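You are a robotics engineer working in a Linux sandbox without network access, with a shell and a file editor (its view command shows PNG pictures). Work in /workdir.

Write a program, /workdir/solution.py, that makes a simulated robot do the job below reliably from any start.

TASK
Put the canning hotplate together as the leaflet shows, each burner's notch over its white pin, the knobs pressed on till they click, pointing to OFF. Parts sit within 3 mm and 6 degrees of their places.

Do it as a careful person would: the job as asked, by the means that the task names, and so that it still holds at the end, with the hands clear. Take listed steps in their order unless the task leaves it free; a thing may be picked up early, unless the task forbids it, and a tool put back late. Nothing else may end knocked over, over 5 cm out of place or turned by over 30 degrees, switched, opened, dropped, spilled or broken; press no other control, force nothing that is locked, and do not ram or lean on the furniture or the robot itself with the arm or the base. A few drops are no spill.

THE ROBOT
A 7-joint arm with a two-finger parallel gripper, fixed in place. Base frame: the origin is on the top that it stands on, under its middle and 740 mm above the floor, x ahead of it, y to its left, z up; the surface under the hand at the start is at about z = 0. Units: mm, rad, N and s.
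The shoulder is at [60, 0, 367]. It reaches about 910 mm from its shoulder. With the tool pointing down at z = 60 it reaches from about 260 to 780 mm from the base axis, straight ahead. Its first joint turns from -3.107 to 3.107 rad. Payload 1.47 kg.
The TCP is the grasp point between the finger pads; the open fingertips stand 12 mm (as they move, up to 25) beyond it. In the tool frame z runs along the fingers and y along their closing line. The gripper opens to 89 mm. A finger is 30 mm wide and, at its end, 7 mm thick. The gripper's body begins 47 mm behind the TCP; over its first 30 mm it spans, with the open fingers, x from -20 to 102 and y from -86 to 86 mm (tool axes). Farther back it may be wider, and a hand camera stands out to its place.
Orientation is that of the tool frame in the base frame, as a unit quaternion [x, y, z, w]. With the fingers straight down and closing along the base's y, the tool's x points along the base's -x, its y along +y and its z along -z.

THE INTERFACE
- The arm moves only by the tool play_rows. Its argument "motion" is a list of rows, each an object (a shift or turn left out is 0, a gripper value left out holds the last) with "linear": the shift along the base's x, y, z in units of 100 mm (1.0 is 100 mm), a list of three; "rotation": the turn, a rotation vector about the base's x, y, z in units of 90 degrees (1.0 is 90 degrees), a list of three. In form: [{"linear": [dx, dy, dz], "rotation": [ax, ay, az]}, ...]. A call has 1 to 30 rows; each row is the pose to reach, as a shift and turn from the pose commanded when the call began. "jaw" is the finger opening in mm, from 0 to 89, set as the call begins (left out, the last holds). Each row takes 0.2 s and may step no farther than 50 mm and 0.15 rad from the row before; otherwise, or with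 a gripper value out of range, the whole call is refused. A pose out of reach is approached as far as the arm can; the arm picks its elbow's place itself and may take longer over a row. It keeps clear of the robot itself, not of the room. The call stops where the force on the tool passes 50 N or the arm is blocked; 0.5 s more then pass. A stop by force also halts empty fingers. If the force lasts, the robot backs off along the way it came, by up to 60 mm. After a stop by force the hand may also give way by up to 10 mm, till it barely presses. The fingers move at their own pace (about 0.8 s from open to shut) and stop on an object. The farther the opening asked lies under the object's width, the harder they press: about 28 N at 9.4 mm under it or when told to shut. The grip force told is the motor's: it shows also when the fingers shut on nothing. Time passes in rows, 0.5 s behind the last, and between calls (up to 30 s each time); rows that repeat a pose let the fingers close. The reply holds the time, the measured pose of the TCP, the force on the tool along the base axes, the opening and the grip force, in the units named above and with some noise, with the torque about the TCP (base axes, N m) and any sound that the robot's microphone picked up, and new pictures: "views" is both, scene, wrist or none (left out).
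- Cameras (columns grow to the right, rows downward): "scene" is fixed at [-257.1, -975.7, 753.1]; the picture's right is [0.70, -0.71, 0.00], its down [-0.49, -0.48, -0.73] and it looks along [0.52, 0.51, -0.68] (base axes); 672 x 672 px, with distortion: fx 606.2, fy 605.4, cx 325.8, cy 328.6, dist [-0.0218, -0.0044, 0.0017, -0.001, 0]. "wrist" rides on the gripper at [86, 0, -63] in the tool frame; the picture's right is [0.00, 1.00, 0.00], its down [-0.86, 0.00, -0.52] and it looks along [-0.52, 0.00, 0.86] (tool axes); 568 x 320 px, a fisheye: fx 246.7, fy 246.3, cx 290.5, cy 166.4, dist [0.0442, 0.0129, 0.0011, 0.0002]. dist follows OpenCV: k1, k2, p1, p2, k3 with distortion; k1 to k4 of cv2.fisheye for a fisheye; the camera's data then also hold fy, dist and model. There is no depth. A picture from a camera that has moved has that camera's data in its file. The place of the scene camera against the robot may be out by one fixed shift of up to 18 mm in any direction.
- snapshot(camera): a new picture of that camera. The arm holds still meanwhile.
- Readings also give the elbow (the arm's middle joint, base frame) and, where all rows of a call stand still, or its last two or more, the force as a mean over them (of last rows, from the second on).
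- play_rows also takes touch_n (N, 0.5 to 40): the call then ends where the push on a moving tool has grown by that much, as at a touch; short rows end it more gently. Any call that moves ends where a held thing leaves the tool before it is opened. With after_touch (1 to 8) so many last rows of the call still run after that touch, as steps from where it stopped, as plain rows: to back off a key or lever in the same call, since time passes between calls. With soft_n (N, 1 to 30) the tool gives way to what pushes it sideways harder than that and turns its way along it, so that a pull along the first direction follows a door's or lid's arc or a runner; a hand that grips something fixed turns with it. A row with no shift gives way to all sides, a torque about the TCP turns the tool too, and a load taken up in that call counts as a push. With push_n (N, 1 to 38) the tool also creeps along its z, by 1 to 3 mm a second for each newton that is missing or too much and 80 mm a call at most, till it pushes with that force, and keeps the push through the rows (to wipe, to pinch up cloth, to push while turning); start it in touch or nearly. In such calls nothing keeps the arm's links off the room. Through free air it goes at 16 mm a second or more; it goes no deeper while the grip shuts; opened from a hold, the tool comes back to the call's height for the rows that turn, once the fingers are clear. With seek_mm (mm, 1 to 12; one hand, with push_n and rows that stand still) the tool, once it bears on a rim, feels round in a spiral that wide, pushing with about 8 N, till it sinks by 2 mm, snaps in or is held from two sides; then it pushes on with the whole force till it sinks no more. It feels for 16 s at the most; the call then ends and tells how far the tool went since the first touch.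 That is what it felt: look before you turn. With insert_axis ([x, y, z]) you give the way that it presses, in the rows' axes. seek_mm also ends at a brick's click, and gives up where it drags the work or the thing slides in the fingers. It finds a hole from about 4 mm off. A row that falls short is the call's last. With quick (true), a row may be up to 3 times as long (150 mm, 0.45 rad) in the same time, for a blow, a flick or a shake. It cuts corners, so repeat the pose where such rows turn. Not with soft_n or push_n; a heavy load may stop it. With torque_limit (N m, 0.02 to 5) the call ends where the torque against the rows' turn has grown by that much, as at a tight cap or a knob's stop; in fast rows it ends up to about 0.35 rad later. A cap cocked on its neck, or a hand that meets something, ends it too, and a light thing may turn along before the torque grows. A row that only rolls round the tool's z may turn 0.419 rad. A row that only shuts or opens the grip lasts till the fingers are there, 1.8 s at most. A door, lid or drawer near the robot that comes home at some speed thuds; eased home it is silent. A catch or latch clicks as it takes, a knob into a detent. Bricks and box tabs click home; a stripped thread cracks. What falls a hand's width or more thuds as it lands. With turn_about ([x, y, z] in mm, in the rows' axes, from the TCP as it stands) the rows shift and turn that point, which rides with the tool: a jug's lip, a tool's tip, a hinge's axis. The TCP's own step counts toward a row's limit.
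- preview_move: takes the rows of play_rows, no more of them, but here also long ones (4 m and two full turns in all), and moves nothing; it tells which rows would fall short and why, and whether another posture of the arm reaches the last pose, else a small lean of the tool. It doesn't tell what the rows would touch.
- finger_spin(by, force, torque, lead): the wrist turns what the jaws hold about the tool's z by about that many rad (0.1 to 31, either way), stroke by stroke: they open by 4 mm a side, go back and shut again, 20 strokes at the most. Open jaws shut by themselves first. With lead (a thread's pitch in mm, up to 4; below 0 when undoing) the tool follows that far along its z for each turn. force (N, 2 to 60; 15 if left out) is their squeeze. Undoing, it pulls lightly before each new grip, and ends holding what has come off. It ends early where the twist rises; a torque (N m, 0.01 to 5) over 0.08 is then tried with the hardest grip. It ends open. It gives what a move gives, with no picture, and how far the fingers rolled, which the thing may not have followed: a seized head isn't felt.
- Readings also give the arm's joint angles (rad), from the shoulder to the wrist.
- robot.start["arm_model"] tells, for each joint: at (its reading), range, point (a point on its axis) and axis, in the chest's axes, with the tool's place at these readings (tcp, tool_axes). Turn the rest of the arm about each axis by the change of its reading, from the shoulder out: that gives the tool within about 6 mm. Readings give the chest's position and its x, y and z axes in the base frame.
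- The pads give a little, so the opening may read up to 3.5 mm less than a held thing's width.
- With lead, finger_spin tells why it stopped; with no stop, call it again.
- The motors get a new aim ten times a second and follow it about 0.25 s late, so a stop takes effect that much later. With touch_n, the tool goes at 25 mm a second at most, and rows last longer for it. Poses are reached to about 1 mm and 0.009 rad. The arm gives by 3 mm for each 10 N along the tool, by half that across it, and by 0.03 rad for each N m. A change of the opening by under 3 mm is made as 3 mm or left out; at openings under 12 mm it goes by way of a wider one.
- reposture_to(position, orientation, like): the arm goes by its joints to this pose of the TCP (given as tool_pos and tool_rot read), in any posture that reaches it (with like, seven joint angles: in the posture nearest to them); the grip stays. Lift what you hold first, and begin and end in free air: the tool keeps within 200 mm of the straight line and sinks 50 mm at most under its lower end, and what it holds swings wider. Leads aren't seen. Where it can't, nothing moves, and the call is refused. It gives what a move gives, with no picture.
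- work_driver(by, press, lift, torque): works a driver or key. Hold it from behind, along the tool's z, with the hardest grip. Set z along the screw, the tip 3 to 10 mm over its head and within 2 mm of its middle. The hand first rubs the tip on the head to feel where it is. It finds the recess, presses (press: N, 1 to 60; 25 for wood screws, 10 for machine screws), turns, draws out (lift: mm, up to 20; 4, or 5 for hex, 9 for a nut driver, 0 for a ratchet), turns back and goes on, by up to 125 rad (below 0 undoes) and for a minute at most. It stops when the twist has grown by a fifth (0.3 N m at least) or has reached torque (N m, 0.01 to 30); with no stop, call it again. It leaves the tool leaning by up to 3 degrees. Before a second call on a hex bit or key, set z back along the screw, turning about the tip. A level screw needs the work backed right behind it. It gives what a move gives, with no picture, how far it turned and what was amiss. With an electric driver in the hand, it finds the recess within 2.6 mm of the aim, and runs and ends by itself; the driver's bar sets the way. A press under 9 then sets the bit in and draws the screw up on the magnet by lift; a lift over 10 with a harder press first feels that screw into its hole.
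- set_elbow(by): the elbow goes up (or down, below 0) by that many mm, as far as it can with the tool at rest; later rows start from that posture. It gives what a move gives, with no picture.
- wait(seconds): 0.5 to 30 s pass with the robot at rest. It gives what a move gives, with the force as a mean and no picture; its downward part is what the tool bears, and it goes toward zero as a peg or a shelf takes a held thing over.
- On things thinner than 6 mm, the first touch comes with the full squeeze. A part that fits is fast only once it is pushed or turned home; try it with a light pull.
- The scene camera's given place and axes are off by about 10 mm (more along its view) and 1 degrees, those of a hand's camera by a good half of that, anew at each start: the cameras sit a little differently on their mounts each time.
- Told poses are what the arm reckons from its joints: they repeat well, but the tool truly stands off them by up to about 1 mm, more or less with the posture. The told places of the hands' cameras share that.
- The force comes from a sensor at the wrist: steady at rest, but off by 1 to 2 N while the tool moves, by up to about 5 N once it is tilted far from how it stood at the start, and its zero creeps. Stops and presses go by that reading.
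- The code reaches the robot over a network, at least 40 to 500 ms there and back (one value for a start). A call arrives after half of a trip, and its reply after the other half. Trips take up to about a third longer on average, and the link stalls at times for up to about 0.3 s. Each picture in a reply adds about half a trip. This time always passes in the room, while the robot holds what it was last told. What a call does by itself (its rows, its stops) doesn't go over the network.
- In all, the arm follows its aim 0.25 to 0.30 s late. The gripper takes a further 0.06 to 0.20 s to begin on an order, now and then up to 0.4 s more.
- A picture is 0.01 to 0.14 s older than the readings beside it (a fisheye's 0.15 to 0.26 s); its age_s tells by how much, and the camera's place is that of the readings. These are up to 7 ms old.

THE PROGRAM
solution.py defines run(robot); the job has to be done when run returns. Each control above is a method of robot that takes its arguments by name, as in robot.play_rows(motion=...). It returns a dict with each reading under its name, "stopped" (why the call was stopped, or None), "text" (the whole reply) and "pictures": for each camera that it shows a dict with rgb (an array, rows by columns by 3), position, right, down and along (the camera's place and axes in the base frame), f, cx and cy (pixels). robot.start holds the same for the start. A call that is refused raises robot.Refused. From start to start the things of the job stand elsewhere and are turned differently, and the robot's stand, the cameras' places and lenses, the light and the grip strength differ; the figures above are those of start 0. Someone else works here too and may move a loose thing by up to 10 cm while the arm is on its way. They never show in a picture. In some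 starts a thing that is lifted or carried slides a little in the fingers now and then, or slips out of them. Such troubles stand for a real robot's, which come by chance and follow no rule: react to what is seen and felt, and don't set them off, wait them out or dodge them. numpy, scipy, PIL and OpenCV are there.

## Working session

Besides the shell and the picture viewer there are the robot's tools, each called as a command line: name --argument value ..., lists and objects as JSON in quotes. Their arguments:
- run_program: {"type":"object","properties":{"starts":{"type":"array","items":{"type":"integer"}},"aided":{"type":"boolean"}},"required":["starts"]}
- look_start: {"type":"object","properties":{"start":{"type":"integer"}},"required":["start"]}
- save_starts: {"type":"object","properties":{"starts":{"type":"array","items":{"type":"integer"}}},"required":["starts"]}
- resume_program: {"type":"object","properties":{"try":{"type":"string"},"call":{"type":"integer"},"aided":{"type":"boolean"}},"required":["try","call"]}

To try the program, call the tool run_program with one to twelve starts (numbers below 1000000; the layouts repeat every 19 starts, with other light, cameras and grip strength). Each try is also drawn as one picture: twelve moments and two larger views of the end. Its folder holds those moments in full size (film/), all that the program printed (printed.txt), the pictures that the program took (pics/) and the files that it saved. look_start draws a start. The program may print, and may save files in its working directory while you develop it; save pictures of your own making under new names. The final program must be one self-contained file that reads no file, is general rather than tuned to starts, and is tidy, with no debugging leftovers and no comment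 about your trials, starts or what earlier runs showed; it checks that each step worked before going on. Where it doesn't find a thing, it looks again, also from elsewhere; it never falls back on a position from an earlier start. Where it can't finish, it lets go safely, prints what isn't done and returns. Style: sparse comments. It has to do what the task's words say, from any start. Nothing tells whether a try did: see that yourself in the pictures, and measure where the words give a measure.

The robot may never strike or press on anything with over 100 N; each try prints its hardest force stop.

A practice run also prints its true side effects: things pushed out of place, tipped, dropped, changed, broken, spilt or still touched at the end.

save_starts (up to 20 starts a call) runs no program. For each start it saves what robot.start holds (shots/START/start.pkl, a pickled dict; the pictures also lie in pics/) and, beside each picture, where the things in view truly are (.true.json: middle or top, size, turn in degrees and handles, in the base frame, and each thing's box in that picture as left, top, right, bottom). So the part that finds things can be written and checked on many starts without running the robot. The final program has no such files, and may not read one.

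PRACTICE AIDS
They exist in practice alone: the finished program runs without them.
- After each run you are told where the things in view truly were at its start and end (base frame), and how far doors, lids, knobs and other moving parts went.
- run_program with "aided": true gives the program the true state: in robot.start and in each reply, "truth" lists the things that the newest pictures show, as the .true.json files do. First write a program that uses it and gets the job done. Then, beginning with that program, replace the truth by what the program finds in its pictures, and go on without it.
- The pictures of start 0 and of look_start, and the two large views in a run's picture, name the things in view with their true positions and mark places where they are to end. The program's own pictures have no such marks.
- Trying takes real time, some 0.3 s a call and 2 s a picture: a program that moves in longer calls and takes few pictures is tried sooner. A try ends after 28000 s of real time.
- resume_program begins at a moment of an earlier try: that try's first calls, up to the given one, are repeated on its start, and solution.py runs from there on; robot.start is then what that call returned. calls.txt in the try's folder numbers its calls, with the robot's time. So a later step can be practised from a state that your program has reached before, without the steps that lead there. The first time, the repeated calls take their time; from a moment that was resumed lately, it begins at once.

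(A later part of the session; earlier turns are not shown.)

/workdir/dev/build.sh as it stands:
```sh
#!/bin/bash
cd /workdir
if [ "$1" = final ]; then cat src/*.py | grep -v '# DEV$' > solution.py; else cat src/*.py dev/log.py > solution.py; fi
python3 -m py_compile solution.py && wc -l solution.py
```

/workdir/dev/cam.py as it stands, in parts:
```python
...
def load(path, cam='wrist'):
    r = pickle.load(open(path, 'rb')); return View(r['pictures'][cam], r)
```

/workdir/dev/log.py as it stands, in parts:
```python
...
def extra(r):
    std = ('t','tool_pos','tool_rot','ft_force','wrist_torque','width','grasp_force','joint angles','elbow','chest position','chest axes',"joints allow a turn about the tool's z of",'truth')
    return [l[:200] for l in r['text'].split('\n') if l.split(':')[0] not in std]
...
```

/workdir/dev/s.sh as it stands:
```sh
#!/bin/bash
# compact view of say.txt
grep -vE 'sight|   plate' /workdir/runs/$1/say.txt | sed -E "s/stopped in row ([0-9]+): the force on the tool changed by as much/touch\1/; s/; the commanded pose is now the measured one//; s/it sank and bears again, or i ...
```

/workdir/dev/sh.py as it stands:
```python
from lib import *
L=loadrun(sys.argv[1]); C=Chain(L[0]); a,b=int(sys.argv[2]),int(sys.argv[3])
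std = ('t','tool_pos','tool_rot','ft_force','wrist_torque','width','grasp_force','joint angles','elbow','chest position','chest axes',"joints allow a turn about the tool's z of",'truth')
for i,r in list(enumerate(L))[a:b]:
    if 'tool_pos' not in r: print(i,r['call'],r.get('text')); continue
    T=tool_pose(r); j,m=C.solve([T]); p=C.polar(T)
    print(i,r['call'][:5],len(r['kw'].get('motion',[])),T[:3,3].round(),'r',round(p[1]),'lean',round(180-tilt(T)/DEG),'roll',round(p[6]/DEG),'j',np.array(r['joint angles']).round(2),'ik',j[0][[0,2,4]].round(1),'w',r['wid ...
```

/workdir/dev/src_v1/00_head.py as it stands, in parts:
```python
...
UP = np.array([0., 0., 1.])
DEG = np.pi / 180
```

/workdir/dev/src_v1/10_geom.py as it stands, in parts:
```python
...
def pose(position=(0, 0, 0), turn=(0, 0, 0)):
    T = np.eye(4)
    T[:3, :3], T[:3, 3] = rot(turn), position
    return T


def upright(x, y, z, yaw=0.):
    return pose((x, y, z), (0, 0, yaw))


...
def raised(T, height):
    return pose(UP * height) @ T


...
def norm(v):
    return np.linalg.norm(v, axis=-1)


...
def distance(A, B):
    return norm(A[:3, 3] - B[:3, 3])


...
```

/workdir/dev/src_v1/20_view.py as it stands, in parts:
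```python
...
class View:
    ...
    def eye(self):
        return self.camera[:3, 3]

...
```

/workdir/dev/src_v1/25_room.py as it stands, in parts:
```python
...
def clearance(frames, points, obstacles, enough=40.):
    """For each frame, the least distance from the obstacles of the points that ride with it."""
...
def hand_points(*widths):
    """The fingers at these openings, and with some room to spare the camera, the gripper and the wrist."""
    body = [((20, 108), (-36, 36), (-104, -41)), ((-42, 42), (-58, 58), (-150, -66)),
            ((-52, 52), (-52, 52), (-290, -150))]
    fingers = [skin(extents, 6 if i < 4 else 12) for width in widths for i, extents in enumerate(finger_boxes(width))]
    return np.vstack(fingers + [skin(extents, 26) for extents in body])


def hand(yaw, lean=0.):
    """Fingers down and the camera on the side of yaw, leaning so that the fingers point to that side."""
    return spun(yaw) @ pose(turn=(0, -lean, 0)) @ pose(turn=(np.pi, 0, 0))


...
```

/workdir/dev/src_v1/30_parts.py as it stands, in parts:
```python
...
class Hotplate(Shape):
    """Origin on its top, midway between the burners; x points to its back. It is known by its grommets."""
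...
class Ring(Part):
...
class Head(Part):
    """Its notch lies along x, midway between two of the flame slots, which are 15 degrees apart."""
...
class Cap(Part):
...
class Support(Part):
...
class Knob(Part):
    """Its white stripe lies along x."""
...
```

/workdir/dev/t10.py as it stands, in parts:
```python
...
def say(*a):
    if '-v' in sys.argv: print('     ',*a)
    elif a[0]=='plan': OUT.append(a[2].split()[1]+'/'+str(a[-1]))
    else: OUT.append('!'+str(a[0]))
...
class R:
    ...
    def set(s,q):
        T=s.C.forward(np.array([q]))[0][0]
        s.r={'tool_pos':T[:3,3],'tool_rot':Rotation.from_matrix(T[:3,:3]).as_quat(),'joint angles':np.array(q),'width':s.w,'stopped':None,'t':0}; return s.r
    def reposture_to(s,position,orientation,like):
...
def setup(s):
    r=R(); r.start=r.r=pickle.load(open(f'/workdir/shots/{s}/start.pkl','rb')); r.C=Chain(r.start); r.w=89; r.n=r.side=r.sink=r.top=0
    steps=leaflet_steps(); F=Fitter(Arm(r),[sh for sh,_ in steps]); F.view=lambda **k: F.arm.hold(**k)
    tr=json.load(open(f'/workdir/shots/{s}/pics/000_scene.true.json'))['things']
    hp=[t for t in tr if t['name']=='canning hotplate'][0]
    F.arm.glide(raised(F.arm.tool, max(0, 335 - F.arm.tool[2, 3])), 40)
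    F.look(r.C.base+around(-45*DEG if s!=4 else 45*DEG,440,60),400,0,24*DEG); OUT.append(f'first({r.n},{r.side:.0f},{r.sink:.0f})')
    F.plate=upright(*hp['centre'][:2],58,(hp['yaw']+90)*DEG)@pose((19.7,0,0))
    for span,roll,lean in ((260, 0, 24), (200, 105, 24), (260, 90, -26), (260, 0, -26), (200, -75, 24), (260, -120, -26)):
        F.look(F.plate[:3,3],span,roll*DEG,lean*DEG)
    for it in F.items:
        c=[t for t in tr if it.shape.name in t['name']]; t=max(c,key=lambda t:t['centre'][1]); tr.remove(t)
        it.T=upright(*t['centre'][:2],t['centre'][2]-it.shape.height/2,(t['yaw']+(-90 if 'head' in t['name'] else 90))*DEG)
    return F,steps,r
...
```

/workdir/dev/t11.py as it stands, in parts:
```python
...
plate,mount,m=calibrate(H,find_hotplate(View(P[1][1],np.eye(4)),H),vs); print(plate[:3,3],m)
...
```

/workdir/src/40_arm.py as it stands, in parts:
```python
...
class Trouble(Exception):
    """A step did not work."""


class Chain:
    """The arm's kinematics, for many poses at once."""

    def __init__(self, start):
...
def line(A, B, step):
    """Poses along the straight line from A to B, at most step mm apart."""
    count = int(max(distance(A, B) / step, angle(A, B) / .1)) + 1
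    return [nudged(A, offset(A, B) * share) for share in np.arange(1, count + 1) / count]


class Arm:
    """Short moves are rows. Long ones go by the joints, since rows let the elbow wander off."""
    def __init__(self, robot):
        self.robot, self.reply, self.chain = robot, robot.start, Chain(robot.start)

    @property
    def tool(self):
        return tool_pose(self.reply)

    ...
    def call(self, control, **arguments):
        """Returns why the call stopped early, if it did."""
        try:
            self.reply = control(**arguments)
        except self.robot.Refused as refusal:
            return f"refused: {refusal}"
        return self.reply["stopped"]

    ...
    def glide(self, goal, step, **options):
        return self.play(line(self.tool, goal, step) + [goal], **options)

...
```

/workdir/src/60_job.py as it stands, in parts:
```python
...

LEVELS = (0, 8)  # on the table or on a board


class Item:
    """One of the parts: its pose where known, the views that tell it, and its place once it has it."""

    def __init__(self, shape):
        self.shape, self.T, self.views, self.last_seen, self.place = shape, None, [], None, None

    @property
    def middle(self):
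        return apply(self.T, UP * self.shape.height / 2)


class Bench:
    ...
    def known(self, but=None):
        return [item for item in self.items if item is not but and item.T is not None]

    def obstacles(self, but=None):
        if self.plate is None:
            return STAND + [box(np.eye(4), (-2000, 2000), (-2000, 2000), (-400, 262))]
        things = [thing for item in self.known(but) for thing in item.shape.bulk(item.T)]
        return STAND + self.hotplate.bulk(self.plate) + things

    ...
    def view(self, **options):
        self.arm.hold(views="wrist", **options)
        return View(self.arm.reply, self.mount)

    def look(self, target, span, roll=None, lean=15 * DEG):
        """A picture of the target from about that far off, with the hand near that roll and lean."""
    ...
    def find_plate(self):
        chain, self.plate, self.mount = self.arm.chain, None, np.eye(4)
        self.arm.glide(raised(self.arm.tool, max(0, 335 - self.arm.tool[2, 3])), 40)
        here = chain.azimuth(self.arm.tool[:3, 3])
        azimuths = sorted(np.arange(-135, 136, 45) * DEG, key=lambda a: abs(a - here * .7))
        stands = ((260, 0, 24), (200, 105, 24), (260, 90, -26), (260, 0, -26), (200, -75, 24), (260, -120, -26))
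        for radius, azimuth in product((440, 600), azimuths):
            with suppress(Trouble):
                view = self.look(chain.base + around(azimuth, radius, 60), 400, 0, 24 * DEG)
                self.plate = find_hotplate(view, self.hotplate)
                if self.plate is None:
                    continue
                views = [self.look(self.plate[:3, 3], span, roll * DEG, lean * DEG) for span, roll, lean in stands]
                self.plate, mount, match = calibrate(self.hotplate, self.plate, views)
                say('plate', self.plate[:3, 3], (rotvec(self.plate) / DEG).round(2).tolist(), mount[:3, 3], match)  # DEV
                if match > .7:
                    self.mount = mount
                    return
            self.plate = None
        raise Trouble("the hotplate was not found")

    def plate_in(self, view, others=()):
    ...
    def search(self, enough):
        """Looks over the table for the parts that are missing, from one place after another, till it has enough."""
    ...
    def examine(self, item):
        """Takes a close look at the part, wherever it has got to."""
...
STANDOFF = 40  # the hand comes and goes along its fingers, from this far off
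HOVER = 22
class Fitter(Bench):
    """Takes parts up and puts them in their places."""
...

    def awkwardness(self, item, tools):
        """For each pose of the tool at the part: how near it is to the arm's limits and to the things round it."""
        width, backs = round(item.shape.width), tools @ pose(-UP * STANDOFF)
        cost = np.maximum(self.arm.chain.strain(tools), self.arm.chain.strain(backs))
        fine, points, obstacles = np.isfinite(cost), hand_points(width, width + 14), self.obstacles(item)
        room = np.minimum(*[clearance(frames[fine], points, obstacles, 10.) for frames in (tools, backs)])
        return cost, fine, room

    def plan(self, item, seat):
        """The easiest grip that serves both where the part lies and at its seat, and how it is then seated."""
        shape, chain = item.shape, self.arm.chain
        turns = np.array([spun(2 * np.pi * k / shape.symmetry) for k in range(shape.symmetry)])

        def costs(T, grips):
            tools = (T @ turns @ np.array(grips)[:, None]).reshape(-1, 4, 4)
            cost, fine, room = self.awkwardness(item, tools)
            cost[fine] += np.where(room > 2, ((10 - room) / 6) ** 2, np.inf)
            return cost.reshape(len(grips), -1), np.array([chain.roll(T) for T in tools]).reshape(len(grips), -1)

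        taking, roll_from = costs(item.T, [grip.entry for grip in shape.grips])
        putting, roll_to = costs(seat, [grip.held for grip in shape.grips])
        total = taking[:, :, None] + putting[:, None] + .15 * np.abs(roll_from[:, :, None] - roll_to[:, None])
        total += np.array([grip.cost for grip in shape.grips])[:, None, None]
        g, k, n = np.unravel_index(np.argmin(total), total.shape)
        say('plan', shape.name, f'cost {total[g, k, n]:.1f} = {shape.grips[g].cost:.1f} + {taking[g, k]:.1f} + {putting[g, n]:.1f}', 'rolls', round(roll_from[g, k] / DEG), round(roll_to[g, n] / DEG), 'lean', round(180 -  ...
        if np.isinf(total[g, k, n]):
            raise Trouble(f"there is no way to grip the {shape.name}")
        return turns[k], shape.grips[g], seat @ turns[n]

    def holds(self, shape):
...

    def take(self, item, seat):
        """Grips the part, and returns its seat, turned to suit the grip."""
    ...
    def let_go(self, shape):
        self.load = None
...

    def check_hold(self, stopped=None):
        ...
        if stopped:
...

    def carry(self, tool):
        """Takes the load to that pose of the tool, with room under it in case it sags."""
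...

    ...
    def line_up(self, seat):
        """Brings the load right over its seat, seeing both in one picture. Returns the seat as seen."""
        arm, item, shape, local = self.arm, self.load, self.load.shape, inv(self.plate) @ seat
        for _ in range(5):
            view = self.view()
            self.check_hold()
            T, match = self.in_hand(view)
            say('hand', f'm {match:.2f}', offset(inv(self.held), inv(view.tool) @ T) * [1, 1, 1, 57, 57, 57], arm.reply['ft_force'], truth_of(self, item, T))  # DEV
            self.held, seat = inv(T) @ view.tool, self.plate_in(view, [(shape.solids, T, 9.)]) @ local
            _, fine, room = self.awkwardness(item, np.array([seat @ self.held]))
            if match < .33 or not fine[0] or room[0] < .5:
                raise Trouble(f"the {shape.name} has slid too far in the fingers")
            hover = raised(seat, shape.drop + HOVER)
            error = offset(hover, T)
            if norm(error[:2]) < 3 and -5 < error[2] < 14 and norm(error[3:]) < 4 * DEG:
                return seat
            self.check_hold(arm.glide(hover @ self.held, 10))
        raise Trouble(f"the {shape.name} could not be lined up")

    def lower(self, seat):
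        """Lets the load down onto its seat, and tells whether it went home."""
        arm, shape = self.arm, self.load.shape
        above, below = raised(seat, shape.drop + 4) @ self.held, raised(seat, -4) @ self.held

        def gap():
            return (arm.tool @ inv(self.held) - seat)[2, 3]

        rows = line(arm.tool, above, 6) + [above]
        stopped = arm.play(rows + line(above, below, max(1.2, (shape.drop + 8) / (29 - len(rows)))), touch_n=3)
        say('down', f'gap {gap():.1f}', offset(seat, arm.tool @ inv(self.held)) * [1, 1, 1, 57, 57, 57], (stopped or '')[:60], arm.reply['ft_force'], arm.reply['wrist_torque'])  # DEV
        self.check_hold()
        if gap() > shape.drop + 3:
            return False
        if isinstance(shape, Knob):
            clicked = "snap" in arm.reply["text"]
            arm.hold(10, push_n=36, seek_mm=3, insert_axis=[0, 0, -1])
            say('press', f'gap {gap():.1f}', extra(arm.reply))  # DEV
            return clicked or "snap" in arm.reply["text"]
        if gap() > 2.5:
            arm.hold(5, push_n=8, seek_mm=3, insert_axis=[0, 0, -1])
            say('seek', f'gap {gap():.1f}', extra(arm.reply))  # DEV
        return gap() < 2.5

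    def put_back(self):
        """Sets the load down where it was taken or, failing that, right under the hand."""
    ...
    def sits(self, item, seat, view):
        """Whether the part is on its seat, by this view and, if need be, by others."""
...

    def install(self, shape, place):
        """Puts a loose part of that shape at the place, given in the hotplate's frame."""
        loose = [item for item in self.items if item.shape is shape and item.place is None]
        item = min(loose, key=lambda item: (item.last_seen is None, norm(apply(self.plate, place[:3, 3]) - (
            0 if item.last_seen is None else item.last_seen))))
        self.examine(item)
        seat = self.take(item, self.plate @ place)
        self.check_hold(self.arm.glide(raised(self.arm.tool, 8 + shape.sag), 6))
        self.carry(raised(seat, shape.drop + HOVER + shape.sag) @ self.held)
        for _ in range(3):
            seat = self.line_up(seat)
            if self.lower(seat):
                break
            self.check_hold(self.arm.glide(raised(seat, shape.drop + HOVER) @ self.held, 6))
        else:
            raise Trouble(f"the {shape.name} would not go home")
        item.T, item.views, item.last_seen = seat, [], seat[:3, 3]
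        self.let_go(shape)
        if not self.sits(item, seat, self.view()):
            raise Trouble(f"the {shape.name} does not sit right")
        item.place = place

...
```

```bash
cd /workdir; for r in 016_start0 016_start4 016_start8 015_start17; do echo $r; dev/s.sh $r 170 | grep -E "sits|press|TROUBLE|down"; done
```

```text
016_start0
[36 t80] TROUBLE the drip ring slipped out of the fingers
[52 t118] down gap 0.6 [0.2 -0.7 0.6 -0.4 -0.1 0.1] touch29 [-0.3, 0.5, 0.1] [-0.03, -0.08, 0.01]
[55 t122] sits drip ring m 0.84 [0.4 -0.5 1. 0.2 0.1 0.] ERR [-0.2 -0.3 0.8] tilt 0
[65 t150] down gap 1.5 [-0.4 -0.2 1.5 -0.1 0. 0.1] touch28 [-0.3, 0.1, -0.1] [0.01, -0.06, 0.01]
[68 t154] sits drip ring m 0.93 [0.4 -0.9 0.7 0.3 0.1 0.] ERR [-0.6 0.1 0.8] tilt 0
[78 t176] down gap 0.1 [-0.1 0.2 0.1 0.5 0.3 0.1] touch20 [-0.1, 0.1, -2.4] [-0.02, -0.02, 0.0]
[81 t180] sits large burner head m 0.89 [0.8 0.1 -0.8 0.2 -2.1 0.3] ERR [-1.1 0.3 -0.6] tilt 0 yaw 0.3
[91 t202] down gap 0.6 [-0.2 0.4 0.6 -0.2 0.1 0.1] touch21 [0.3, -0.6, -0.2] [0.02, 0.0, 0.0]
[94 t206] sits small burner head m 0.89 [0.4 0.4 -0. -0.4 -0.6 1.5] ERR [-0.9 0.6 -0.4] tilt 0 yaw -0.6
[104 t231] down gap 0.9 [-0.7 -0.5 0.9 0.1 -0. 0.] touch17 [-0.1, 0.0, -2.0] [-0.01, -0.01, 0.02]
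[107 t235] sits large burner cap m 0.93 [-0.3 -0.5 0.2 -0.8 0.1 0.] ERR [-0.5 -0.3 0.8] tilt 0
[117 t261] down gap 0.7 [0.3 0.1 0.7 0.1 -0.3 0.1] touch17 [-0.1, -0.1, -0.1] [-0.01, 0.0, -0.01]
[120 t265] sits small burner cap m 0.92 [-0.1 0.3 0.7 0.9 -0.1 0.] ERR [-0.3 0.5 0.3] tilt 0
[134 t300] down gap -0.4 [-0.2 -0.3 -0.4 -0.1 -0. 0.4] touch14 [-0.1, -0.1, -2.8] [-0.07, -0.01, 0.0]
[137 t304] sits pan support m 0.84 [-0.6 -0. -0.3 0.1 0.1 0.2] ERR [-0.1 0.7 -0.6] tilt 0 yaw 0.1
[150 t337] down gap -0.5 [-0.5 -0.2 -0.5 -0.2 0.1 0.] touch15 [-0.2, 0.5, -3.2] [-0.07, 0.18, -0.06]
[153 t340] sits pan support m 0.85 [-0.5 -0. -0.2 -0.2 0.3 -0.] ERR [-0.2 0.1 -0.6] tilt 0 yaw -0.1
[163 t365] down gap 9.5 [-0.3 0.3 9.5 0. 0.3 -0.1] touch13 [-0.1, -0.4, -0.3] [-0.02, 0.05, 0.01]
[164 t374] press gap -0.4 ['mean force: [-0.71, 1.61, 8.56]', 'went: [-0.2, -0.8, -1.3]', 'heard: snap', 'stopped in row 10: sank']
[167 t378] sits knob m 1.00 [0.9 0.1 0.2 -0.1 0.2 -0.4] ERR [0.4 0.3 0.2] tilt 0 yaw -0.4
[179 t409] down gap 2.4 [0.9 0.1 2.4 -0.1 0.1 0.4] touch19 [0.1, 0.4, -0.4] [-0.06, 0.01, 0.0]
[180 t423] press gap 0.7 ['mean force: [-0.15, 2.26, 8.25]', 'went: [0.0, -0.5, -1.5]', 'heard: snap', 'stopped in row 10: sank']
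[183 t427] sits knob m 1.00 [-0.4 0.1 -0.3 0.1 0.1 1.] ERR [-0.8 -0.1 -0.5] tilt 0 yaw -0.0
016_start4
[32 t73] down gap 0.7 [0.2 0.6 0.7 -0. 0.2 -0.1] touch28 [-0.1, -0.4, 0.5] [0.04, 0.04, 0.0]
[35 t77] sits drip ring m 0.91 [1. 1.1 0.7 0.3 -0.1 0.] ERR [-0.2 0.5 1.3] tilt 0
[48 t104] down gap 0.9 [-0.2 -0.4 0.9 -0. -0.2 -0.] touch28 [0.5, -0.5, 0.6] [0.05, 0.09, 0.04]
[51 t108] sits drip ring m 0.92 [-0.4 -0.8 0.6 -0.2 0.1 0.] ERR [0.5 -0.7 1.1] tilt 0
[62 t131] down gap 0.4 [-0.2 -0.3 0.4 0.3 0.1 0.4] touch22 [0.0, -0.5, -1.8] [0.08, 0.0, 0.02]
[65 t135] sits large burner head m 0.88 [0.4 -0.2 -0.2 -0.1 0.1 0.9] ERR [0.3 0.3 0.7] tilt 0 yaw 0.2
[88 t187] down gap -0.2 [-0.9 -0. -0.1 -0. -0. -0.4] touch21 [0.3, -0.6, -0.4] [0.08, 0.02, 0.01]
[91 t191] sits small burner head m 0.86 [-1.6 0.1 -0.3 -0.3 0.3 -0.9] ERR [-0.6 0.1 0.4] tilt 0 yaw 0.4
[101 t214] down gap 1.4 [0.5 -0.8 1.4 0. -0.3 -0.] touch16 [0.1, -0.3, -1.7] [0.05, 0.02, 0.01]
[104 t218] sits large burner cap m 0.76 [-1. -0.2 0.2 1. 2.8 -0.] ERR [0. -0.7 0.7] tilt 0
[115 t243] down gap 0.5 [-0.1 -0.1 0.5 0.2 0.3 -0.2] touch16 [0.1, -0.4, 0.7] [0.09, 0.02, 0.02]
[118 t247] sits small burner cap m 0.98 [-0.7 0.7 0.9 0.1 -0.2 -0.] ERR [-0.6 -0.6 1.2] tilt 0
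[131 t283] down gap -0.3 [0.2 0.4 -0.3 0.1 0. 0.1] touch15 [0.3, -0.5, -3.4] [0.1, 0.19, 0.03]
[134 t286] sits pan support m 0.87 [-0.1 -0.7 -0.4 -0.1 0. -0.1] ERR [-0.4 -0.5 0.2] tilt 0 yaw 0.2
[147 t321] down gap -0.4 [-0. -0.1 -0.4 0.1 -0. -0.1] touch16 [0.1, -0.5, -3.2] [0.08, -0.13, 0.02]
[150 t324] sits pan support m 0.78 [0.8 0.8 -0.3 0.2 0.1 -0.1] ERR [0.1 -0.9 0.1] tilt 0 yaw 0.1
[161 t347] down gap 0.7 [-0.2 -0.1 0.7 -0.3 -0. 0.] touch22 [-0.4, -0.6, 1.9] [0.06, 0.07, 0.04]
[162 t355] press gap -0.9 ['mean force: [-2.52, -1.56, 9.61]', 'went: [0.6, -0.8, -1.3]', 'heard: snap', 'stopped in row 10: sank']
[165 t358] sits knob m 0.93 [-1.2 -0.4 -0.5 -0.2 1.7 0.3] ERR [-0.2 -0.7 0.2] tilt 0 yaw 0.7
[176 t385] down gap 1.1 [-0.3 -0.1 1.1 0. -0.2 -0.2] touch21 [0.0, -0.2, 1.2] [0.06, 0.01, 0.02]
[177 t391] press gap -0.5 ['mean force: [-0.77, -1.1, 10.39]', 'went: [0.5, 0.5, -1.3]', 'heard: snap', 'stopped in row 10: sank']
[180 t395] sits knob m 0.95 [0.5 -0. -0.2 0.1 0.1 0.] ERR [-0.5 -0.8 0.4] tilt 0 yaw 0.3
016_start8
[48 t118] down gap 0.2 [0.1 -0.4 0.2 -0.2 -0.1 -0.2] touch29 [-0.1, 0.2, 0.4] [-0.09, -0.02, 0.0]
[51 t122] sits drip ring m 0.70 [0.7 -0.5 0.5 -0. -0.1 0.] ERR [0.6 -0.6 0.6] tilt 0
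[61 t150] down gap 1.1 [0.2 -0.3 1.1 -0.2 0.2 -0.1] touch28 [0.2, 0.0, 0.4] [-0.03, 0.02, 0.01]
[64 t153] sits drip ring m 0.84 [-0.4 -0.1 0.1 -0.1 0.5 0.] ERR [0.3 -1.2 0.5] tilt 0
[74 t176] down gap 0.1 [0.2 -0.2 0.1 0.2 0.1 -0.1] touch21 [-0.1, 0.2, -2.1] [-0.05, -0.01, 0.01]
[77 t180] sits large burner head m 0.88 [1. -0.6 -1. -0.5 -1.9 -0.5] ERR [-0.5 -0.6 -0.7] tilt 0 yaw -0.1
[101 t236] down gap 0.0 [-0.3 0.1 0. 0.2 0.1 0.2] touch20 [-0.1, -0.2, 0.0] [0.0, -0.02, 0.01]
[104 t240] sits small burner head m 0.96 [0.3 0.1 0. -0.3 -0.2 -0.3] ERR [-0.4 -0.6 -0.] tilt 0 yaw 0.2
[116 t270] down gap 0.9 [0.6 -0.3 0.9 0.2 0.1 0.1] touch17 [0.1, 0.4, -2.4] [-0.07, 0.02, 0.01]
[119 t273] sits large burner cap m 0.96 [0.4 -0.7 -0. 0.3 -0. 0.] ERR [-0.2 -0.4 0.6] tilt 0
[130 t301] down gap 0.5 [0.2 -0.2 0.5 0. -0.3 -0.] touch16 [-0.4, 0.3, 0.2] [-0.02, -0.02, 0.01]
[133 t305] sits small burner cap m 0.97 [0.5 -0.4 0.5 -0.1 -0.3 0.] ERR [-0.2 -1.1 0.4] tilt 0
[147 t339] down gap -0.4 [0.6 -0.2 -0.4 -0. -0. 0.] touch14 [0.2, 0.8, -3.0] [-0.1, -0.1, 0.02]
[150 t343] sits pan support m 0.78 [0.4 -0.3 -0.8 0.1 -0.1 -0.] ERR [-0.3 -0.9 -0.4] tilt 0 yaw 0.4
[162 t372] down gap -0.1 [-0.6 0.6 -0.1 -0.2 0.2 -0.] touch16 [-0.6, -0.2, -2.8] [-0.04, -0.02, 0.02]
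[165 t376] sits pan support m 0.85 [-0.6 0.5 -0.3 0.1 0.2 -0.1] ERR [0.2 -1.5 -0.2] tilt 0 yaw 0.3
[175 t401] down gap 9.7 [-0. 0.2 9.7 0. 0.1 0.1] touch13 [-0.3, 0.4, 0.8] [-0.04, -0.05, 0.03]
[176 t404] press gap -0.4 ['mean force: [-2.19, 1.93, 9.12]', 'went: [-0.2, 0.2, -9.9]', 'heard: snap', 'stopped in row 10: sank']
[179 t408] sits knob m 0.98 [-0.3 0.2 -0.5 0.4 0.8 0.2] ERR [0. -0.7 -0.3] tilt 0 yaw 0.7
[183 t416] TROUBLE the knob has moved
[193 t438] down gap 10.2 [-0.5 -0.2 10.2 -0.3 -0.1 -0.3] touch13 [0.2, 0.0, -0.2] [0.0, 0.03, 0.01]
[194 t449] press gap -0.3 ['mean force: [0.16, 1.64, 8.66]', 'went: [-0.6, 0.5, -1.3]', 'heard: snap', 'stopped in row 10: sank']
[197 t453] sits knob m 0.95 [-0.1 0.2 -0. 0.2 -0.6 1.6] ERR [0.2 -0.8 0.4] tilt 0 yaw 1.0
015_start17
[36 t97] down gap 1.0 [0.5 -0.1 1. 0.1 0.1 -0.] touch27 [0.1, -0.5, 0.1] [0.01, -0.02, 0.0]
[39 t101] sits drip ring m 0.93 [0.8 0. 0.2 0.1 0.1 0.] ERR [0. 0.2 0.4] tilt 0
[51 t137] down gap 1.4 [-0.2 0. 1.4 -0. 0.1 -0.] touch26 [0.1, -0.4, 0.1] [0.04, 0.03, 0.0]
[54 t142] sits drip ring m 0.84 [-0.6 0.6 -0.2 -1.4 0.1 -0.] ERR [-0.8 -1. -0.6] tilt 0
[68 t177] down gap 0.2 [0.1 -0.2 0.2 0.1 0.3 0.2] touch17 [0.1, 0.1, -2.2] [-0.01, 0.0, 0.0]
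[71 t182] sits large burner head m 0.86 [0.6 -0.3 -0.9 0.6 -1.1 1.5] ERR [-0.6 0.1 -1.] tilt 0 yaw 0.6
[83 t218] down gap 0.5 [-0.5 -0.4 0.5 -0.2 -0.1 0.1] touch18 [0.2, 0.1, 0.2] [0.03, 0.03, 0.0]
[86 t222] sits small burner head m 0.98 [0.3 -0. 0.2 -0.3 -0.7 -0.9] ERR [-1.1 1.1 0.1] tilt 0 yaw 0.1
[107 t268] down gap 2.6 [-0.4 -0. 2.6 0.4 0.1 -0.1] touch11 [0.4, 0.2, -1.8] [-0.03, 0.06, -0.01]
[111 t292] sits large burner cap m 0.54 [0.8 0.6 0.5 0.6 -0.8 0.] ERR [0.5 0.6 0.2] tilt 0
[130 t334] down gap 0.8 [-0.1 0.3 0.8 0.3 -0. 0.] touch13 [0.7, -0.2, 0.1] [0.01, 0.05, -0.01]
[133 t338] sits small burner cap m 0.98 [0. 0.5 0.6 -0.3 0.6 0.] ERR [-0.3 0.4 0.2] tilt 0
[147 t376] down gap -0.4 [0.4 0.2 -0.4 -0.1 -0.1 -0.3] touch15 [0.7, 0.0, -3.0] [0.0, 0.22, -0.02]
[150 t381] sits pan support m 0.88 [-0. 0.1 -0.2 -0.2 0. -0.2] ERR [-0.4 -0.1 -0.8] tilt 0 yaw -0.2
[163 t415] down gap -0.4 [-0.8 -0.5 -0.4 -0. 0. -0.2] touch15 [0.2, -0.1, -2.8] [0.01, -0.1, 0.01]
[166 t420] sits pan support m 0.87 [-0.6 -1. -0.5 0. -0. -0.1] ERR [-0. 0.5 -0.6] tilt 0 yaw -0.0
[181 t471] TROUBLE the knob could not be made out
[195 t508] down gap 1.0 [0. 0.1 1. -0.1 0.3 -0.1] touch17 [0.7, 0.0, 0.0] [0.01, 0.1, 0.0]
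[196 t516] press gap -0.2 ['mean force: [-1.07, 1.47, 8.89]', 'went: [0.3, 0.9, -1.1]', 'heard: snap', 'stopped in row 10: sank']
[199 t521] sits knob m 0.97 [0.1 -0.4 0.4 0.1 -0.4 0.6] ERR [-0.2 0.6 0.3] tilt 0 yaw 0.6
[215 t575] TROUBLE the knob could not be made out
[233 t635] TROUBLE the knob could not be made out
[249 t691] TROUBLE the knob could not be made out
```

```bash
cd /workdir; python3 - <<'E'
s=open('src/40_arm.py').read()
s=s.replace('''        self.robot, self.reply, self.chain = robot, robot.start, Chain(robot.start)
''','''        self.robot, self.reply, self.chain, self.clicks = robot, robot.start, Chain(robot.start), 0
''')
s=s.replace('''            return f"refused: {refusal}"
''','''            say('REFUSED', refusal)  # DEV
            return f"refused: {refusal}"
        self.clicks += any(line.startswith("heard") and "snap" in line for line in self.reply["text"].splitlines())
        if 'heard' in self.reply['text']: say('heard', extra(self.reply))  # DEV
''')
s=s.replace('''    """A step did not work."""
''','''    """A step did not work."""


class PlateMoved(Trouble):
    """The hotplate has to be found anew."""
''')
s=s.replace('line.startswith("heard") and "snap" in line for line in','row.startswith("heard") and "snap" in row for row in')
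open('src/40_arm.py','w').write(s)

s=open('src/60_job.py').read()
s=s.replace('''LEVELS = (0, 8)  # on the table or on a board
''','''LEVELS = (0, 8)  # on the table or on a board
Step = namedtuple("Step", "shape side place")  # the place is given in the hotplate's frame
''')
s=s.replace('''the views that tell it, and its place once it has it."""''','''the views that tell it, and its step once that is done."""''')
s=s.replace("self.last_seen, self.place = shape","self.last_seen, self.step = shape")
s=s.replace('''        chain, self.plate, self.mount = self.arm.chain, None, np.eye(4)
        self.arm.glide(raised(self.arm.tool, max(0, 335 - self.arm.tool[2, 3])), 40)
''','''        """Finds the hotplate, and learns from it how the camera sits on its mount."""
        if self.plate is not None:
            self.look(self.plate[:3, 3], 400, 0, 24 * DEG)
        chain, self.plate, self.mount = self.arm.chain, None, np.eye(4)
        self.arm.glide(raised(self.arm.tool, max(0, 335 - self.arm.tool[2, 3])), 40)
''')
s=s.replace('''                    self.mount = mount
                    return
''','''                    self.mount = mount
                    for item in self.placed():
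                        item.T = self.plate @ item.step.place
                    return
''')
s=s.replace('''    def obstacles(self, but=None):''','''    def placed(self):
        return [item for item in self.items if item.step]

    def obstacles(self, but=None):''')
a=s.index('    def awkwardness'); b=s.index('    def plan(')
s=s[:a]+'''    def ease(self, item, tools):
        """For each pose of the tool at the part: the strain on the arm, and the room round the hand."""
        width, backs = round(item.shape.width), tools @ pose(-UP * STANDOFF)
        strain = np.maximum(self.arm.chain.strain(tools), self.arm.chain.strain(backs))
        fine, points, obstacles = np.isfinite(strain), hand_points(width, width + 14), self.obstacles(item)
        room = np.zeros(len(tools))
        room[fine] = np.minimum(*[clearance(frames[fine], points, obstacles, 10.) for frames in (tools, backs)])
        return strain, room

'''+s[b:]
s=s.replace('''            cost, fine, room = self.awkwardness(item, tools)
            cost[fine] += np.where(room > 2, ((10 - room) / 6) ** 2, np.inf)
''','''            strain, room = self.ease(item, tools)
            cost = strain + np.where(room > 2, ((10 - room) / 6) ** 2, np.inf)
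''')
s=s.replace('''            _, fine, room = self.awkwardness(item, np.array([seat @ self.held]))
            if match < .33 or not fine[0] or room[0] < .5:
''','''            if match < .33 or self.ease(item, np.array([seat @ self.held]))[1][0] < .5:
''')
s=s.replace('''        rows = line(arm.tool, above, 6) + [above]
''','''        rows, clicks = line(arm.tool, above, 6) + [above], arm.clicks
''')
s=s.replace('''            clicked = "snap" in arm.reply["text"]
''','')
s=s.replace('''            return clicked or "snap" in arm.reply["text"]
''','''            return arm.clicks > clicks
''')
a=s.index('    def install(')
s=s[:a]+'''    def install(self, step):
        shape, seat = step.shape, self.plate @ step.place
        loose = [item for item in self.items if item.shape is shape and not item.step]
        item = min(loose, key=lambda item: np.inf if item.last_seen is None else norm(item.last_seen - seat[:3, 3]))
        self.examine(item)
        if distance(item.T, seat) < 4 and not isinstance(shape, Knob) and self.sits(item, seat, item.views[-1]):
            item.step = step
            return
        seat = self.take(item, seat)
        self.check_hold(self.arm.glide(raised(self.arm.tool, 8 + shape.sag), 6))
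        self.carry(raised(seat, shape.drop + HOVER + shape.sag) @ self.held)
        for _ in range(3):
            seat = self.line_up(seat)
            if self.lower(seat):
                break
            self.check_hold(self.arm.glide(raised(seat, shape.drop + HOVER) @ self.held, 6))
        else:
            raise Trouble(f"the {shape.name} would not go home")
        item.T, item.views, item.last_seen = seat, [], seat[:3, 3]
        self.let_go(shape)
        if not self.sits(item, seat, self.view()):
            raise Trouble(f"the {shape.name} does not sit right")
        item.step = step

    def review(self):
        """Looks again at the topmost part of each stack; one that is off its seat counts as loose again."""
        for item in reversed(self.placed()):
            seat = self.plate @ item.step.place
            if not any(other.step.shape.layer > item.shape.layer and norm((other.T - seat)[:2, 3]) < 10
                       for other in self.placed()):
                if not self.sits(item, seat, self.look(seat[:3, 3], 140 + 1.3 * item.shape.radius)):
                    say('REVIEW FAILED', item.shape.name)  # DEV
                    item.step = None

    def free_hand(self):
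        if self.load is not None:
            shape = self.load.shape
            if self.holds(shape):
                self.put_back()
            self.let_go(shape)

    def left_of(self, steps):
        return [step for step in steps if not any(item.step is step for item in self.items)]

    def assemble(self, steps):
        """Works through the steps. After a mishap with a part, and at the end, it goes over what is in place."""
        lost, unsure, failures = True, False, 0
        for _ in range(40):
            try:
                self.free_hand()
                if lost:
                    self.find_plate()
                    lost = False
                    self.search(lambda: len(self.known()) == len(steps))
                if unsure:
                    self.review()
                    unsure = False
                if not self.left_of(steps):
                    return
                self.install(self.left_of(steps)[0])
                unsure, failures = not self.left_of(steps), 0
            except Trouble as trouble:
                print(f"Trouble: {trouble}")
                say('TROUBLE', trouble)  # DEV
                lost |= isinstance(trouble, PlateMoved)
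                unsure |= self.load is not None
                failures += 1
                if failures == 6:
                    return


def leaflet_steps():
    ring, support, knob, seats = Ring(), Support(), Knob(), Hotplate.seats
    layers = [((ring, ring), seats, 0, 0),
              ((Head("large", 28), Head("small", 22)), seats, 2, np.pi),
              ((Cap("large", 29), Cap("small", 23)), seats, 18, 0),
              ((support, support), seats, 0, 0),
              ((knob, knob), Hotplate.stems, 2, 0)]
    return [Step(shape, side, upright(x, y, height, yaw)) for shapes, places, height, yaw in layers
            for shape, side, (x, y, _) in zip(shapes, ("left", "right"), places)]


def run(robot):
    steps = leaflet_steps()
    fitter = Fitter(Arm(robot), [step.shape for step in steps])
    fitter.assemble(steps)
    fitter.free_hand()
    with suppress(Trouble):
        if fitter.plate is not None:
            fitter.look(fitter.plate[:3, 3], 300, 0, 24 * DEG)
    for step in fitter.left_of(steps):
        print(f"Not done: the {step.shape.name} on the {step.side}")
'''
s=s.replace('''            if not any(other.step.shape.layer > item.shape.layer and norm((other.T - seat)[:2, 3]) < 10
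                       for other in self.placed()):
                if not self.sits(item, seat, self.look(seat[:3, 3], 140 + 1.3 * item.shape.radius)):
                    say('REVIEW FAILED', item.shape.name)  # DEV
                    item.step = None
''','''            stack = [other for other in self.placed() if norm((other.step.place - item.step.place)[:2, 3]) < 1]
            if item is stack[-1] and not self.sits(item, seat, self.look(seat[:3, 3], 140 + 1.3 * item.shape.radius)):
                say('REVIEW FAILED', item.shape.name)  # DEV
                item.step = None
''')
open('src/60_job.py','w').write(s)
E
sed -i 's/steps=leaflet_steps(); F=Fitter(Arm(r),\[sh for sh,_ in steps\])/steps=[(x.shape,x.place) for x in leaflet_steps()]; F=Fitter(Arm(r),[sh for sh,_ in steps])/' dev/t10.py; dev/build.sh; cd dev; python3 t10.py 3
```

```text
1355 solution.pyTraceback (most recent call last):
  File "/workdir/dev/t10.py", line 44, in <module>
    OUT=[]; t0=time.time(); F,steps,r=setup(s); A=F.arm
                                      ~~~~~^^^
  File "/workdir/dev/t10.py", line 33, in setup
    F.arm.glide(raised(F.arm.tool, max(0, 335 - F.arm.tool[2, 3])), 40)
    ~~~~~~~~~~~^^^^^^^^^^^^^^^^^^^^^^^^^^^^^^^^^^^^^^^^^^^^^^^^^^^^^^^^
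  File "all", line 782, in glide
  File "all", line 774, in play
  File "all", line 762, in call
KeyError: 'text'
```

run_program --starts '[16,14,9,15]' --aided true

```text
start 16: the program ran to its end; ended at 464 s after 209 calls; force stops 1, the hardest at 50 N; side effects: none; picture: runs/018_start16/film.png
truly, at the start (base frame, mm): canning hotplate middle [270.0, -330.0, 40.0], turned -90.0 degrees; drip ring middle [187.0, 55.0, 16.0], turned -90.0 degrees; large burner head middle [276.0, -562.0, 19.0], turned 25.0 degrees; large burner cap middle [408.0, -21.0, 16.0], turned -103.0 degrees; pan support middle [412.0, 118.0, 28.0], turned 161.0 degrees; drip ring middle [207.0, -716.0, 16.0], turned 0.0 degrees; small burner head middle [260.0, -65.0, 19.0], turned 149.0 degrees; small burner cap middle [359.0, -586.0, 16.0], turned 26.0 degrees; pan support middle [390.0, -743.0, 28.0], turned -141.0 degrees; canning hotplate knob middle [180.0, -80.0, 21.0], turned -50.0 degrees; canning hotplate knob middle [180.0, -580.0, 21.0], turned -130.0 degrees; yellow napkin middle [543.0, 121.0, 22.0], its own corners [[593.0, 221.0, 6.0], [539.0, 141.0, 1.0], [531.0, 23.0, 1.0], [554.0, 137.0, 66.0]], 17% lying open; burner board middle [275.0, 5.0, 4.0], turned -90.0 degrees; canning hotplate leaflet middle [530.0, -344.0, 133.0], turned -90.0 degrees
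truly, at the end (base frame, mm): canning hotplate middle [270.0, -330.0, 40.0], turned -90.0 degrees; drip ring middle [291.0, -243.0, 66.0], turned -163.0 degrees; large burner head middle [290.0, -243.0, 71.0], turned -89.0 degrees; large burner cap middle [290.0, -243.0, 84.0], turned -147.0 degrees; pan support middle [291.0, -245.0, 82.0], turned 90.0 degrees; drip ring middle [290.0, -417.0, 66.0], turned 11.0 degrees; small burner head middle [290.0, -416.0, 71.0], turned -90.0 degrees; small burner cap middle [290.0, -416.0, 84.0], turned 26.0 degrees; pan support middle [290.0, -416.0, 82.0], turned -90.0 degrees; canning hotplate knob middle [179.0, -80.0, 21.0], turned -51.0 degrees; canning hotplate knob middle [180.0, -580.0, 21.0], turned -130.0 degrees; canning hotplate leaflet middle [530.0, -344.0, 133.0], turned -90.0 degrees; burner board middle [275.0, 5.0, 4.0], turned -90.0 degrees
Trouble: the knob slipped out of the fingers
Trouble: there is no way to grip the knob
Trouble: there is no way to grip the knob
Trouble: there is no way to grip the knob
Trouble: there is no way to grip the knob
Trouble: there is no way to grip the knob
Not done: the knob on the left
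Not done: the knob on the right
calls 209 real 856 cpu 37 sim 463.4

start 14: the program ran to its end; ended at 450 s after 214 calls; force stops 0; side effects: none; picture: runs/018_start14/film.png
truly, at the start (base frame, mm): canning hotplate middle [270.0, -330.0, 40.0], turned -90.0 degrees; drip ring middle [187.0, 55.0, 16.0], turned -90.0 degrees; large burner head middle [279.0, -568.0, 19.0], turned 75.0 degrees; large burner cap middle [359.0, -78.0, 16.0], turned -117.0 degrees; pan support middle [401.0, 65.0, 28.0], turned -18.0 degrees; drip ring middle [172.0, -708.0, 16.0], turned -126.0 degrees; small burner head middle [274.0, -69.0, 19.0], turned -106.0 degrees; small burner cap middle [415.0, -599.0, 16.0], turned 159.0 degrees; pan support middle [413.0, -740.0, 28.0], turned 131.0 degrees; canning hotplate knob middle [180.0, -80.0, 21.0], turned -50.0 degrees; canning hotplate knob middle [116.0, -585.0, 18.0], turned 128.0 degrees; canning hotplate leaflet middle [530.0, -330.0, 133.0], turned -90.0 degrees; burner board middle [275.0, 5.0, 4.0], turned -90.0 degrees; yellow napkin middle [542.0, 122.0, 20.0], its own corners [[589.0, 223.0, 5.0], [538.0, 141.0, 1.0], [531.0, 23.0, 1.0], [548.0, 141.0, 63.0]], 17% lying open
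truly, at the end (base frame, mm): canning hotplate middle [270.0, -330.0, 40.0], turned -90.0 degrees; drip ring middle [291.0, -244.0, 66.0], turned -165.0 degrees; large burner head middle [291.0, -244.0, 71.0], turned -90.0 degrees; large burner cap middle [290.0, -244.0, 84.0], turned -133.0 degrees; pan support middle [290.0, -244.0, 82.0], turned -90.0 degrees; drip ring middle [291.0, -417.0, 66.0], turned -113.0 degrees; small burner head middle [291.0, -416.0, 71.0], turned -91.0 degrees; small burner cap middle [290.0, -417.0, 84.0], turned 159.0 degrees; pan support middle [290.0, -416.0, 82.0], turned 180.0 degrees; canning hotplate knob middle [179.0, -244.0, 73.0], turned -91.0 degrees; canning hotplate knob middle [179.0, -416.0, 73.0], turned -90.0 degrees; canning hotplate leaflet middle [530.0, -330.0, 133.0], turned -90.0 degrees; burner board middle [275.0, 5.0, 4.0], turned -90.0 degrees
calls 215 real 978 cpu 32 sim 449.7

start 9: the program ran to its end; ended at 437 s after 217 calls; force stops 0; side effects: none; picture: runs/018_start9/film.png
truly, at the start (base frame, mm): canning hotplate middle [270.0, -330.0, 40.0], turned -90.0 degrees; drip ring middle [187.0, 55.0, 16.0], turned -90.0 degrees; large burner head middle [285.0, -580.0, 19.0], turned -125.0 degrees; large burner cap middle [385.0, -96.0, 16.0], turned -1.0 degrees; pan support middle [397.0, 71.0, 28.0], turned -78.0 degrees; drip ring middle [202.0, -727.0, 16.0], turned -159.0 degrees; small burner head middle [264.0, -102.0, 19.0], turned -131.0 degrees; small burner cap middle [387.0, -593.0, 16.0], turned -46.0 degrees; pan support middle [374.0, -722.0, 28.0], turned -179.0 degrees; canning hotplate knob middle [180.0, -80.0, 21.0], turned -50.0 degrees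; canning hotplate knob middle [199.0, -574.0, 21.0], turned 135.0 degrees; canning hotplate leaflet middle [530.0, -330.0, 133.0], turned -90.0 degrees; burner board middle [275.0, 5.0, 4.0], turned -90.0 degrees
truly, at the end (base frame, mm): canning hotplate middle [270.0, -330.0, 40.0], turned -90.0 degrees; drip ring middle [290.0, -245.0, 66.0], turned -164.0 degrees; large burner head middle [290.0, -244.0, 71.0], turned -92.0 degrees; large burner cap middle [289.0, -244.0, 84.0], turned -34.0 degrees; pan support middle [290.0, -244.0, 82.0], turned -90.0 degrees; drip ring middle [291.0, -416.0, 66.0], turned -144.0 degrees; small burner head middle [290.0, -417.0, 71.0], turned -89.0 degrees; small burner cap middle [290.0, -417.0, 84.0], turned -47.0 degrees; pan support middle [290.0, -416.0, 82.0], turned -91.0 degrees; canning hotplate knob middle [179.0, -244.0, 73.0], turned -90.0 degrees; canning hotplate knob middle [179.0, -416.0, 73.0], turned -90.0 degrees; canning hotplate leaflet middle [530.0, -330.0, 133.0], turned -90.0 degrees; burner board middle [275.0, 5.0, 4.0], turned -90.0 degrees
Trouble: the large burner cap has moved
calls 218 real 1010 cpu 34 sim 436.9

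start 15: the program ran to its end; ended at 485 s after 228 calls; force stops 0; side effects: none; picture: runs/018_start15/film.png
truly, at the start (base frame, mm): canning hotplate middle [274.0, -334.0, 40.0], turned -89.0 degrees; drip ring middle [187.0, 55.0, 16.0], turned -90.0 degrees; large burner head middle [271.0, -606.0, 19.0], turned -151.0 degrees; large burner cap middle [383.0, -64.0, 16.0], turned -76.0 degrees; pan support middle [365.0, 126.0, 28.0], turned -168.0 degrees; drip ring middle [115.0, -695.0, 15.0], turned -4.0 degrees; small burner head middle [289.0, -108.0, 19.0], turned 70.0 degrees; small burner cap middle [379.0, -564.0, 16.0], turned -89.0 degrees; pan support middle [388.0, -755.0, 28.0], turned -39.0 degrees; canning hotplate knob middle [180.0, -80.0, 21.0], turned -50.0 degrees; canning hotplate knob middle [67.0, -567.0, 13.0], turned 38.0 degrees; canning hotplate leaflet middle [530.0, -330.0, 133.0], turned -90.0 degrees
truly, at the end (base frame, mm): canning hotplate middle [274.0, -334.0, 40.0], turned -89.0 degrees; drip ring middle [294.0, -249.0, 66.0], turned -168.0 degrees; large burner head middle [294.0, -248.0, 71.0], turned -90.0 degrees; large burner cap middle [293.0, -248.0, 84.0], turned -120.0 degrees; pan support middle [294.0, -248.0, 82.0], turned 90.0 degrees; drip ring middle [295.0, -421.0, 66.0], turned 26.0 degrees; small burner head middle [295.0, -420.0, 71.0], turned -92.0 degrees; small burner cap middle [295.0, -420.0, 84.0], turned -59.0 degrees; pan support middle [295.0, -420.0, 82.0], turned 1.0 degrees; canning hotplate knob middle [183.0, -249.0, 73.0], turned -90.0 degrees; canning hotplate knob middle [184.0, -421.0, 73.0], turned -89.0 degrees; canning hotplate leaflet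 middle [530.0, -330.0, 133.0], turned -90.0 degrees; burner board middle [275.0, 5.0, 4.0], turned -90.0 degrees
calls 229 real 969 cpu 30 sim 484.5
```

```bash
cd /workdir; sed -i "s/'stopped':None,'t':0}/'stopped':None,'t':0,'text':''}/" dev/t10.py; grep -hE "SWING|NO ROUTE|REFUSED|REVIEW" runs/018*/say.txt | cut -c1-250; dev/s.sh 018_start16 250 | tail -32; cd dev; python3 sh.py 018_start16 160 182 | cut -c1-280
```

```text
[22 t44] SWING None 6.0 [-1.1  0.5 -0.1  1.5 -0.4  0.9  1.1] [-0.5 -0.3  0.   2.2 -0.2  1.1  1. ] [-0.565, -0.323, 0.049, 2.22, -0.211, 1.061, 0.983]
[19 t40] SWING None 4.399999999999999 [-1.   0.5 -0.1  1.5 -0.3  0.9  1.1] [-1.1  0.5 -0.1  1.5 -0.3  0.9  1.1] [-1.035, 0.541, -0.138, 1.471, -0.33, 0.899, 1.098]
[114 t251] SWING None 2.5 [-0.2 -0.1  0.   2.8 -0.   0.4 -2.3] [-0.8 -0.   0.   2.7 -0.   0.5 -2.1] [-0.511, -0.024, -0.307, 2.714, -0.019, 0.454, -2.117]
[1 t1] NO ROUTE
[24 t54] SWING None 6.0 [-1.   0.5 -0.1  1.5 -0.3  0.9  1.1] [-0.6 -0.3  0.   2.2 -0.2  1.1  1. ] [-0.559, -0.321, 0.038, 2.22, -0.213, 1.058, 0.984]
[175 t393] REFUSED it found no way there; nothing moved
[175 t393] SWING refused: it found no way there; nothing moved 0.0 [-1.6  0.1 -0.   2.4  1.   1.1 -2.3] [-1.2 -0.8 -0.1  2.9  0.2  1.4 -2.5] [-1.552, 0.073, -0.037, 2.353, 1.047, 1.056, -2.295]
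[19 t37] SWING None 5.899999999999999 [-1.   0.5 -0.1  1.5 -0.3  0.9  1.1] [-0.6 -0.3  0.   2.2 -0.2  1.   1. ] [-0.564, -0.316, 0.038, 2.225, -0.209, 1.045, 0.979]
[148 t331] wide 0.84 0.84 [-0. -0.6 0.1 -0.2 0.2 0.1]
[148 t331] hand m 0.84 [0. -0.6 0.1 -0.3 0.2 0.2] [-0.1, -0.3, -3.1] ERR [-0.3 -0.8 -1.1] tilt 0 yaw 0.2
[150 t336] wide 0.82 0.82 [-0.1 0.2 -0.2 0.1 0. -0.1]
[150 t336] hand m 0.82 [-0.1 0.2 -0.2 0.1 0.1 -0.1] [0.0, -0.3, -3.0] ERR [-0.3 -0.2 -0.2] tilt 0 yaw -0.5
[151 t341] down gap -0.4 [0.2 -0.6 -0.4 0.2 0.1 0.2] touch15 [0.0, -0.2, -1.9] [0.01, -0.08, -0.02]
[154 t345] sits pan support m 0.82 [0.6 -0.9 -0.6 0. 0.1 -0.1] ERR [-0.7 -0.5 -0.4] tilt 0 yaw -0.2
[158 t354] plan pan support cost 1.0 = 0.2 + 0.4 + 0.2 rolls 16 66 lean 20
[161 t360] take pan support [388.3 -742.7 3.3] tilt 3.8 m 0.99 n 3 moved [-0.1 0.1 -0.1 0. 0.1 -0.] ERR [-0.7 -0.9 -0.7] tilt 4 yaw -0.4
[163 t365] shut 5.9 27.9 None [-0.3 -0.1 0.2 -0.1 -0. 0.2] [0.1, 0.8, -0.3]
[168 t377] wide 0.19 0.91 [24. 0.5 -14.3 -0.1 -28.4 -0.]
[168 t377] hand m 0.91 [24. 0.5 -14.3 -0.1 -28.4 -0.] [-0.6, -0.1, -4.8] ERR [-0.2 -0.8 -0.6] tilt 29 yaw -0.3
[170 t383] hand m 0.95 [-0.3 0.2 0.2 -0. -0.1 -0.] [-1.4, 0.0, -5.9] ERR [0.4 -0.7 -1.3] tilt 0 yaw -0.1
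[171 t387] down gap -0.3 [-0.2 -0. -0.3 -0.1 -0. 0.] touch15 [-1.5, -0.1, -5.4] [0.02, -0.28, -0.07]
[174 t391] sits pan support m 0.83 [0.8 -0.3 -0.5 -0.2 -0.1 0.1] ERR [-0.9 -0.5 -0.6] tilt 0 yaw 0.0
[175 t393] REFUSED it found no way there; nothing moved
[175 t393] SWING refused: it found no way there; nothing moved 0.0 [-1.6 0.1 -0. 2.4 1. 1.1 -2.3] [-1.2 -0.8 -0.1 2.9 0.2 1.4 -2.5] [-1.552, 0.073, -0.037, 2.353, 1.047, 1.056, -2.295]
[178 t406] plan knob cost 5.5 = 1.9 + 2.0 + 1.5 rolls 69 62 lean 24
[181 t414] take knob [179.6 -80.3 7.5] tilt 0.4 m 1.00 n 3 moved [0.2 -0.3 0.1 0.8 -1.1 0.4] ERR [-0.4 -0.4 -0.5] tilt 0 yaw -0.4
[183 t418] shut 12.1 27.9 None [-0.2 -0.5 -0.1 0.3 0. -0.1] [0.0, 0.2, 1.0]
[184 t420] TROUBLE the knob slipped out of the fingers
[189 t428] sits pan support m 0.89 [0.7 -0.9 -0.5 0. 0.2 0.] ERR [-0.8 -0.2 -0.8] tilt 0 yaw -0.1
[191 t431] sits pan support m 0.88 [-0.4 0.2 -0.4 -0.1 0.2 0.1] ERR [-1.2 -0.3 -0.6] tilt 0 yaw -0.1
[197 t444] plan knob cost inf = 2.6 + 0.1 + inf rolls 68 62 lean 32
[197 t444] TROUBLE there is no way to grip the knob
[199 t447] plan knob cost inf = 2.6 + 0.1 + inf rolls 68 62 lean 32
[199 t447] TROUBLE there is no way to grip the knob
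[201 t450] plan knob cost inf = 2.6 + 0.1 + inf rolls 68 62 lean 32
[201 t450] TROUBLE there is no way to grip the knob
[203 t453] plan knob cost inf = 2.6 + 0.1 + inf rolls 68 62 lean 32
[203 t453] TROUBLE there is no way to grip the knob
[205 t456] plan knob cost inf = 2.6 + 0.1 + inf rolls 68 62 lean 32
[205 t456] TROUBLE there is no way to grip the knobTraceback (most recent call last):
  File "/workdir/dev/sh.py", line 6, in <module>
    T=tool_pose(r); j,m=C.solve([T]); p=C.polar(T)
                                        ^^^^^^^
AttributeError: 'Chain' object has no attribute 'polar'
```

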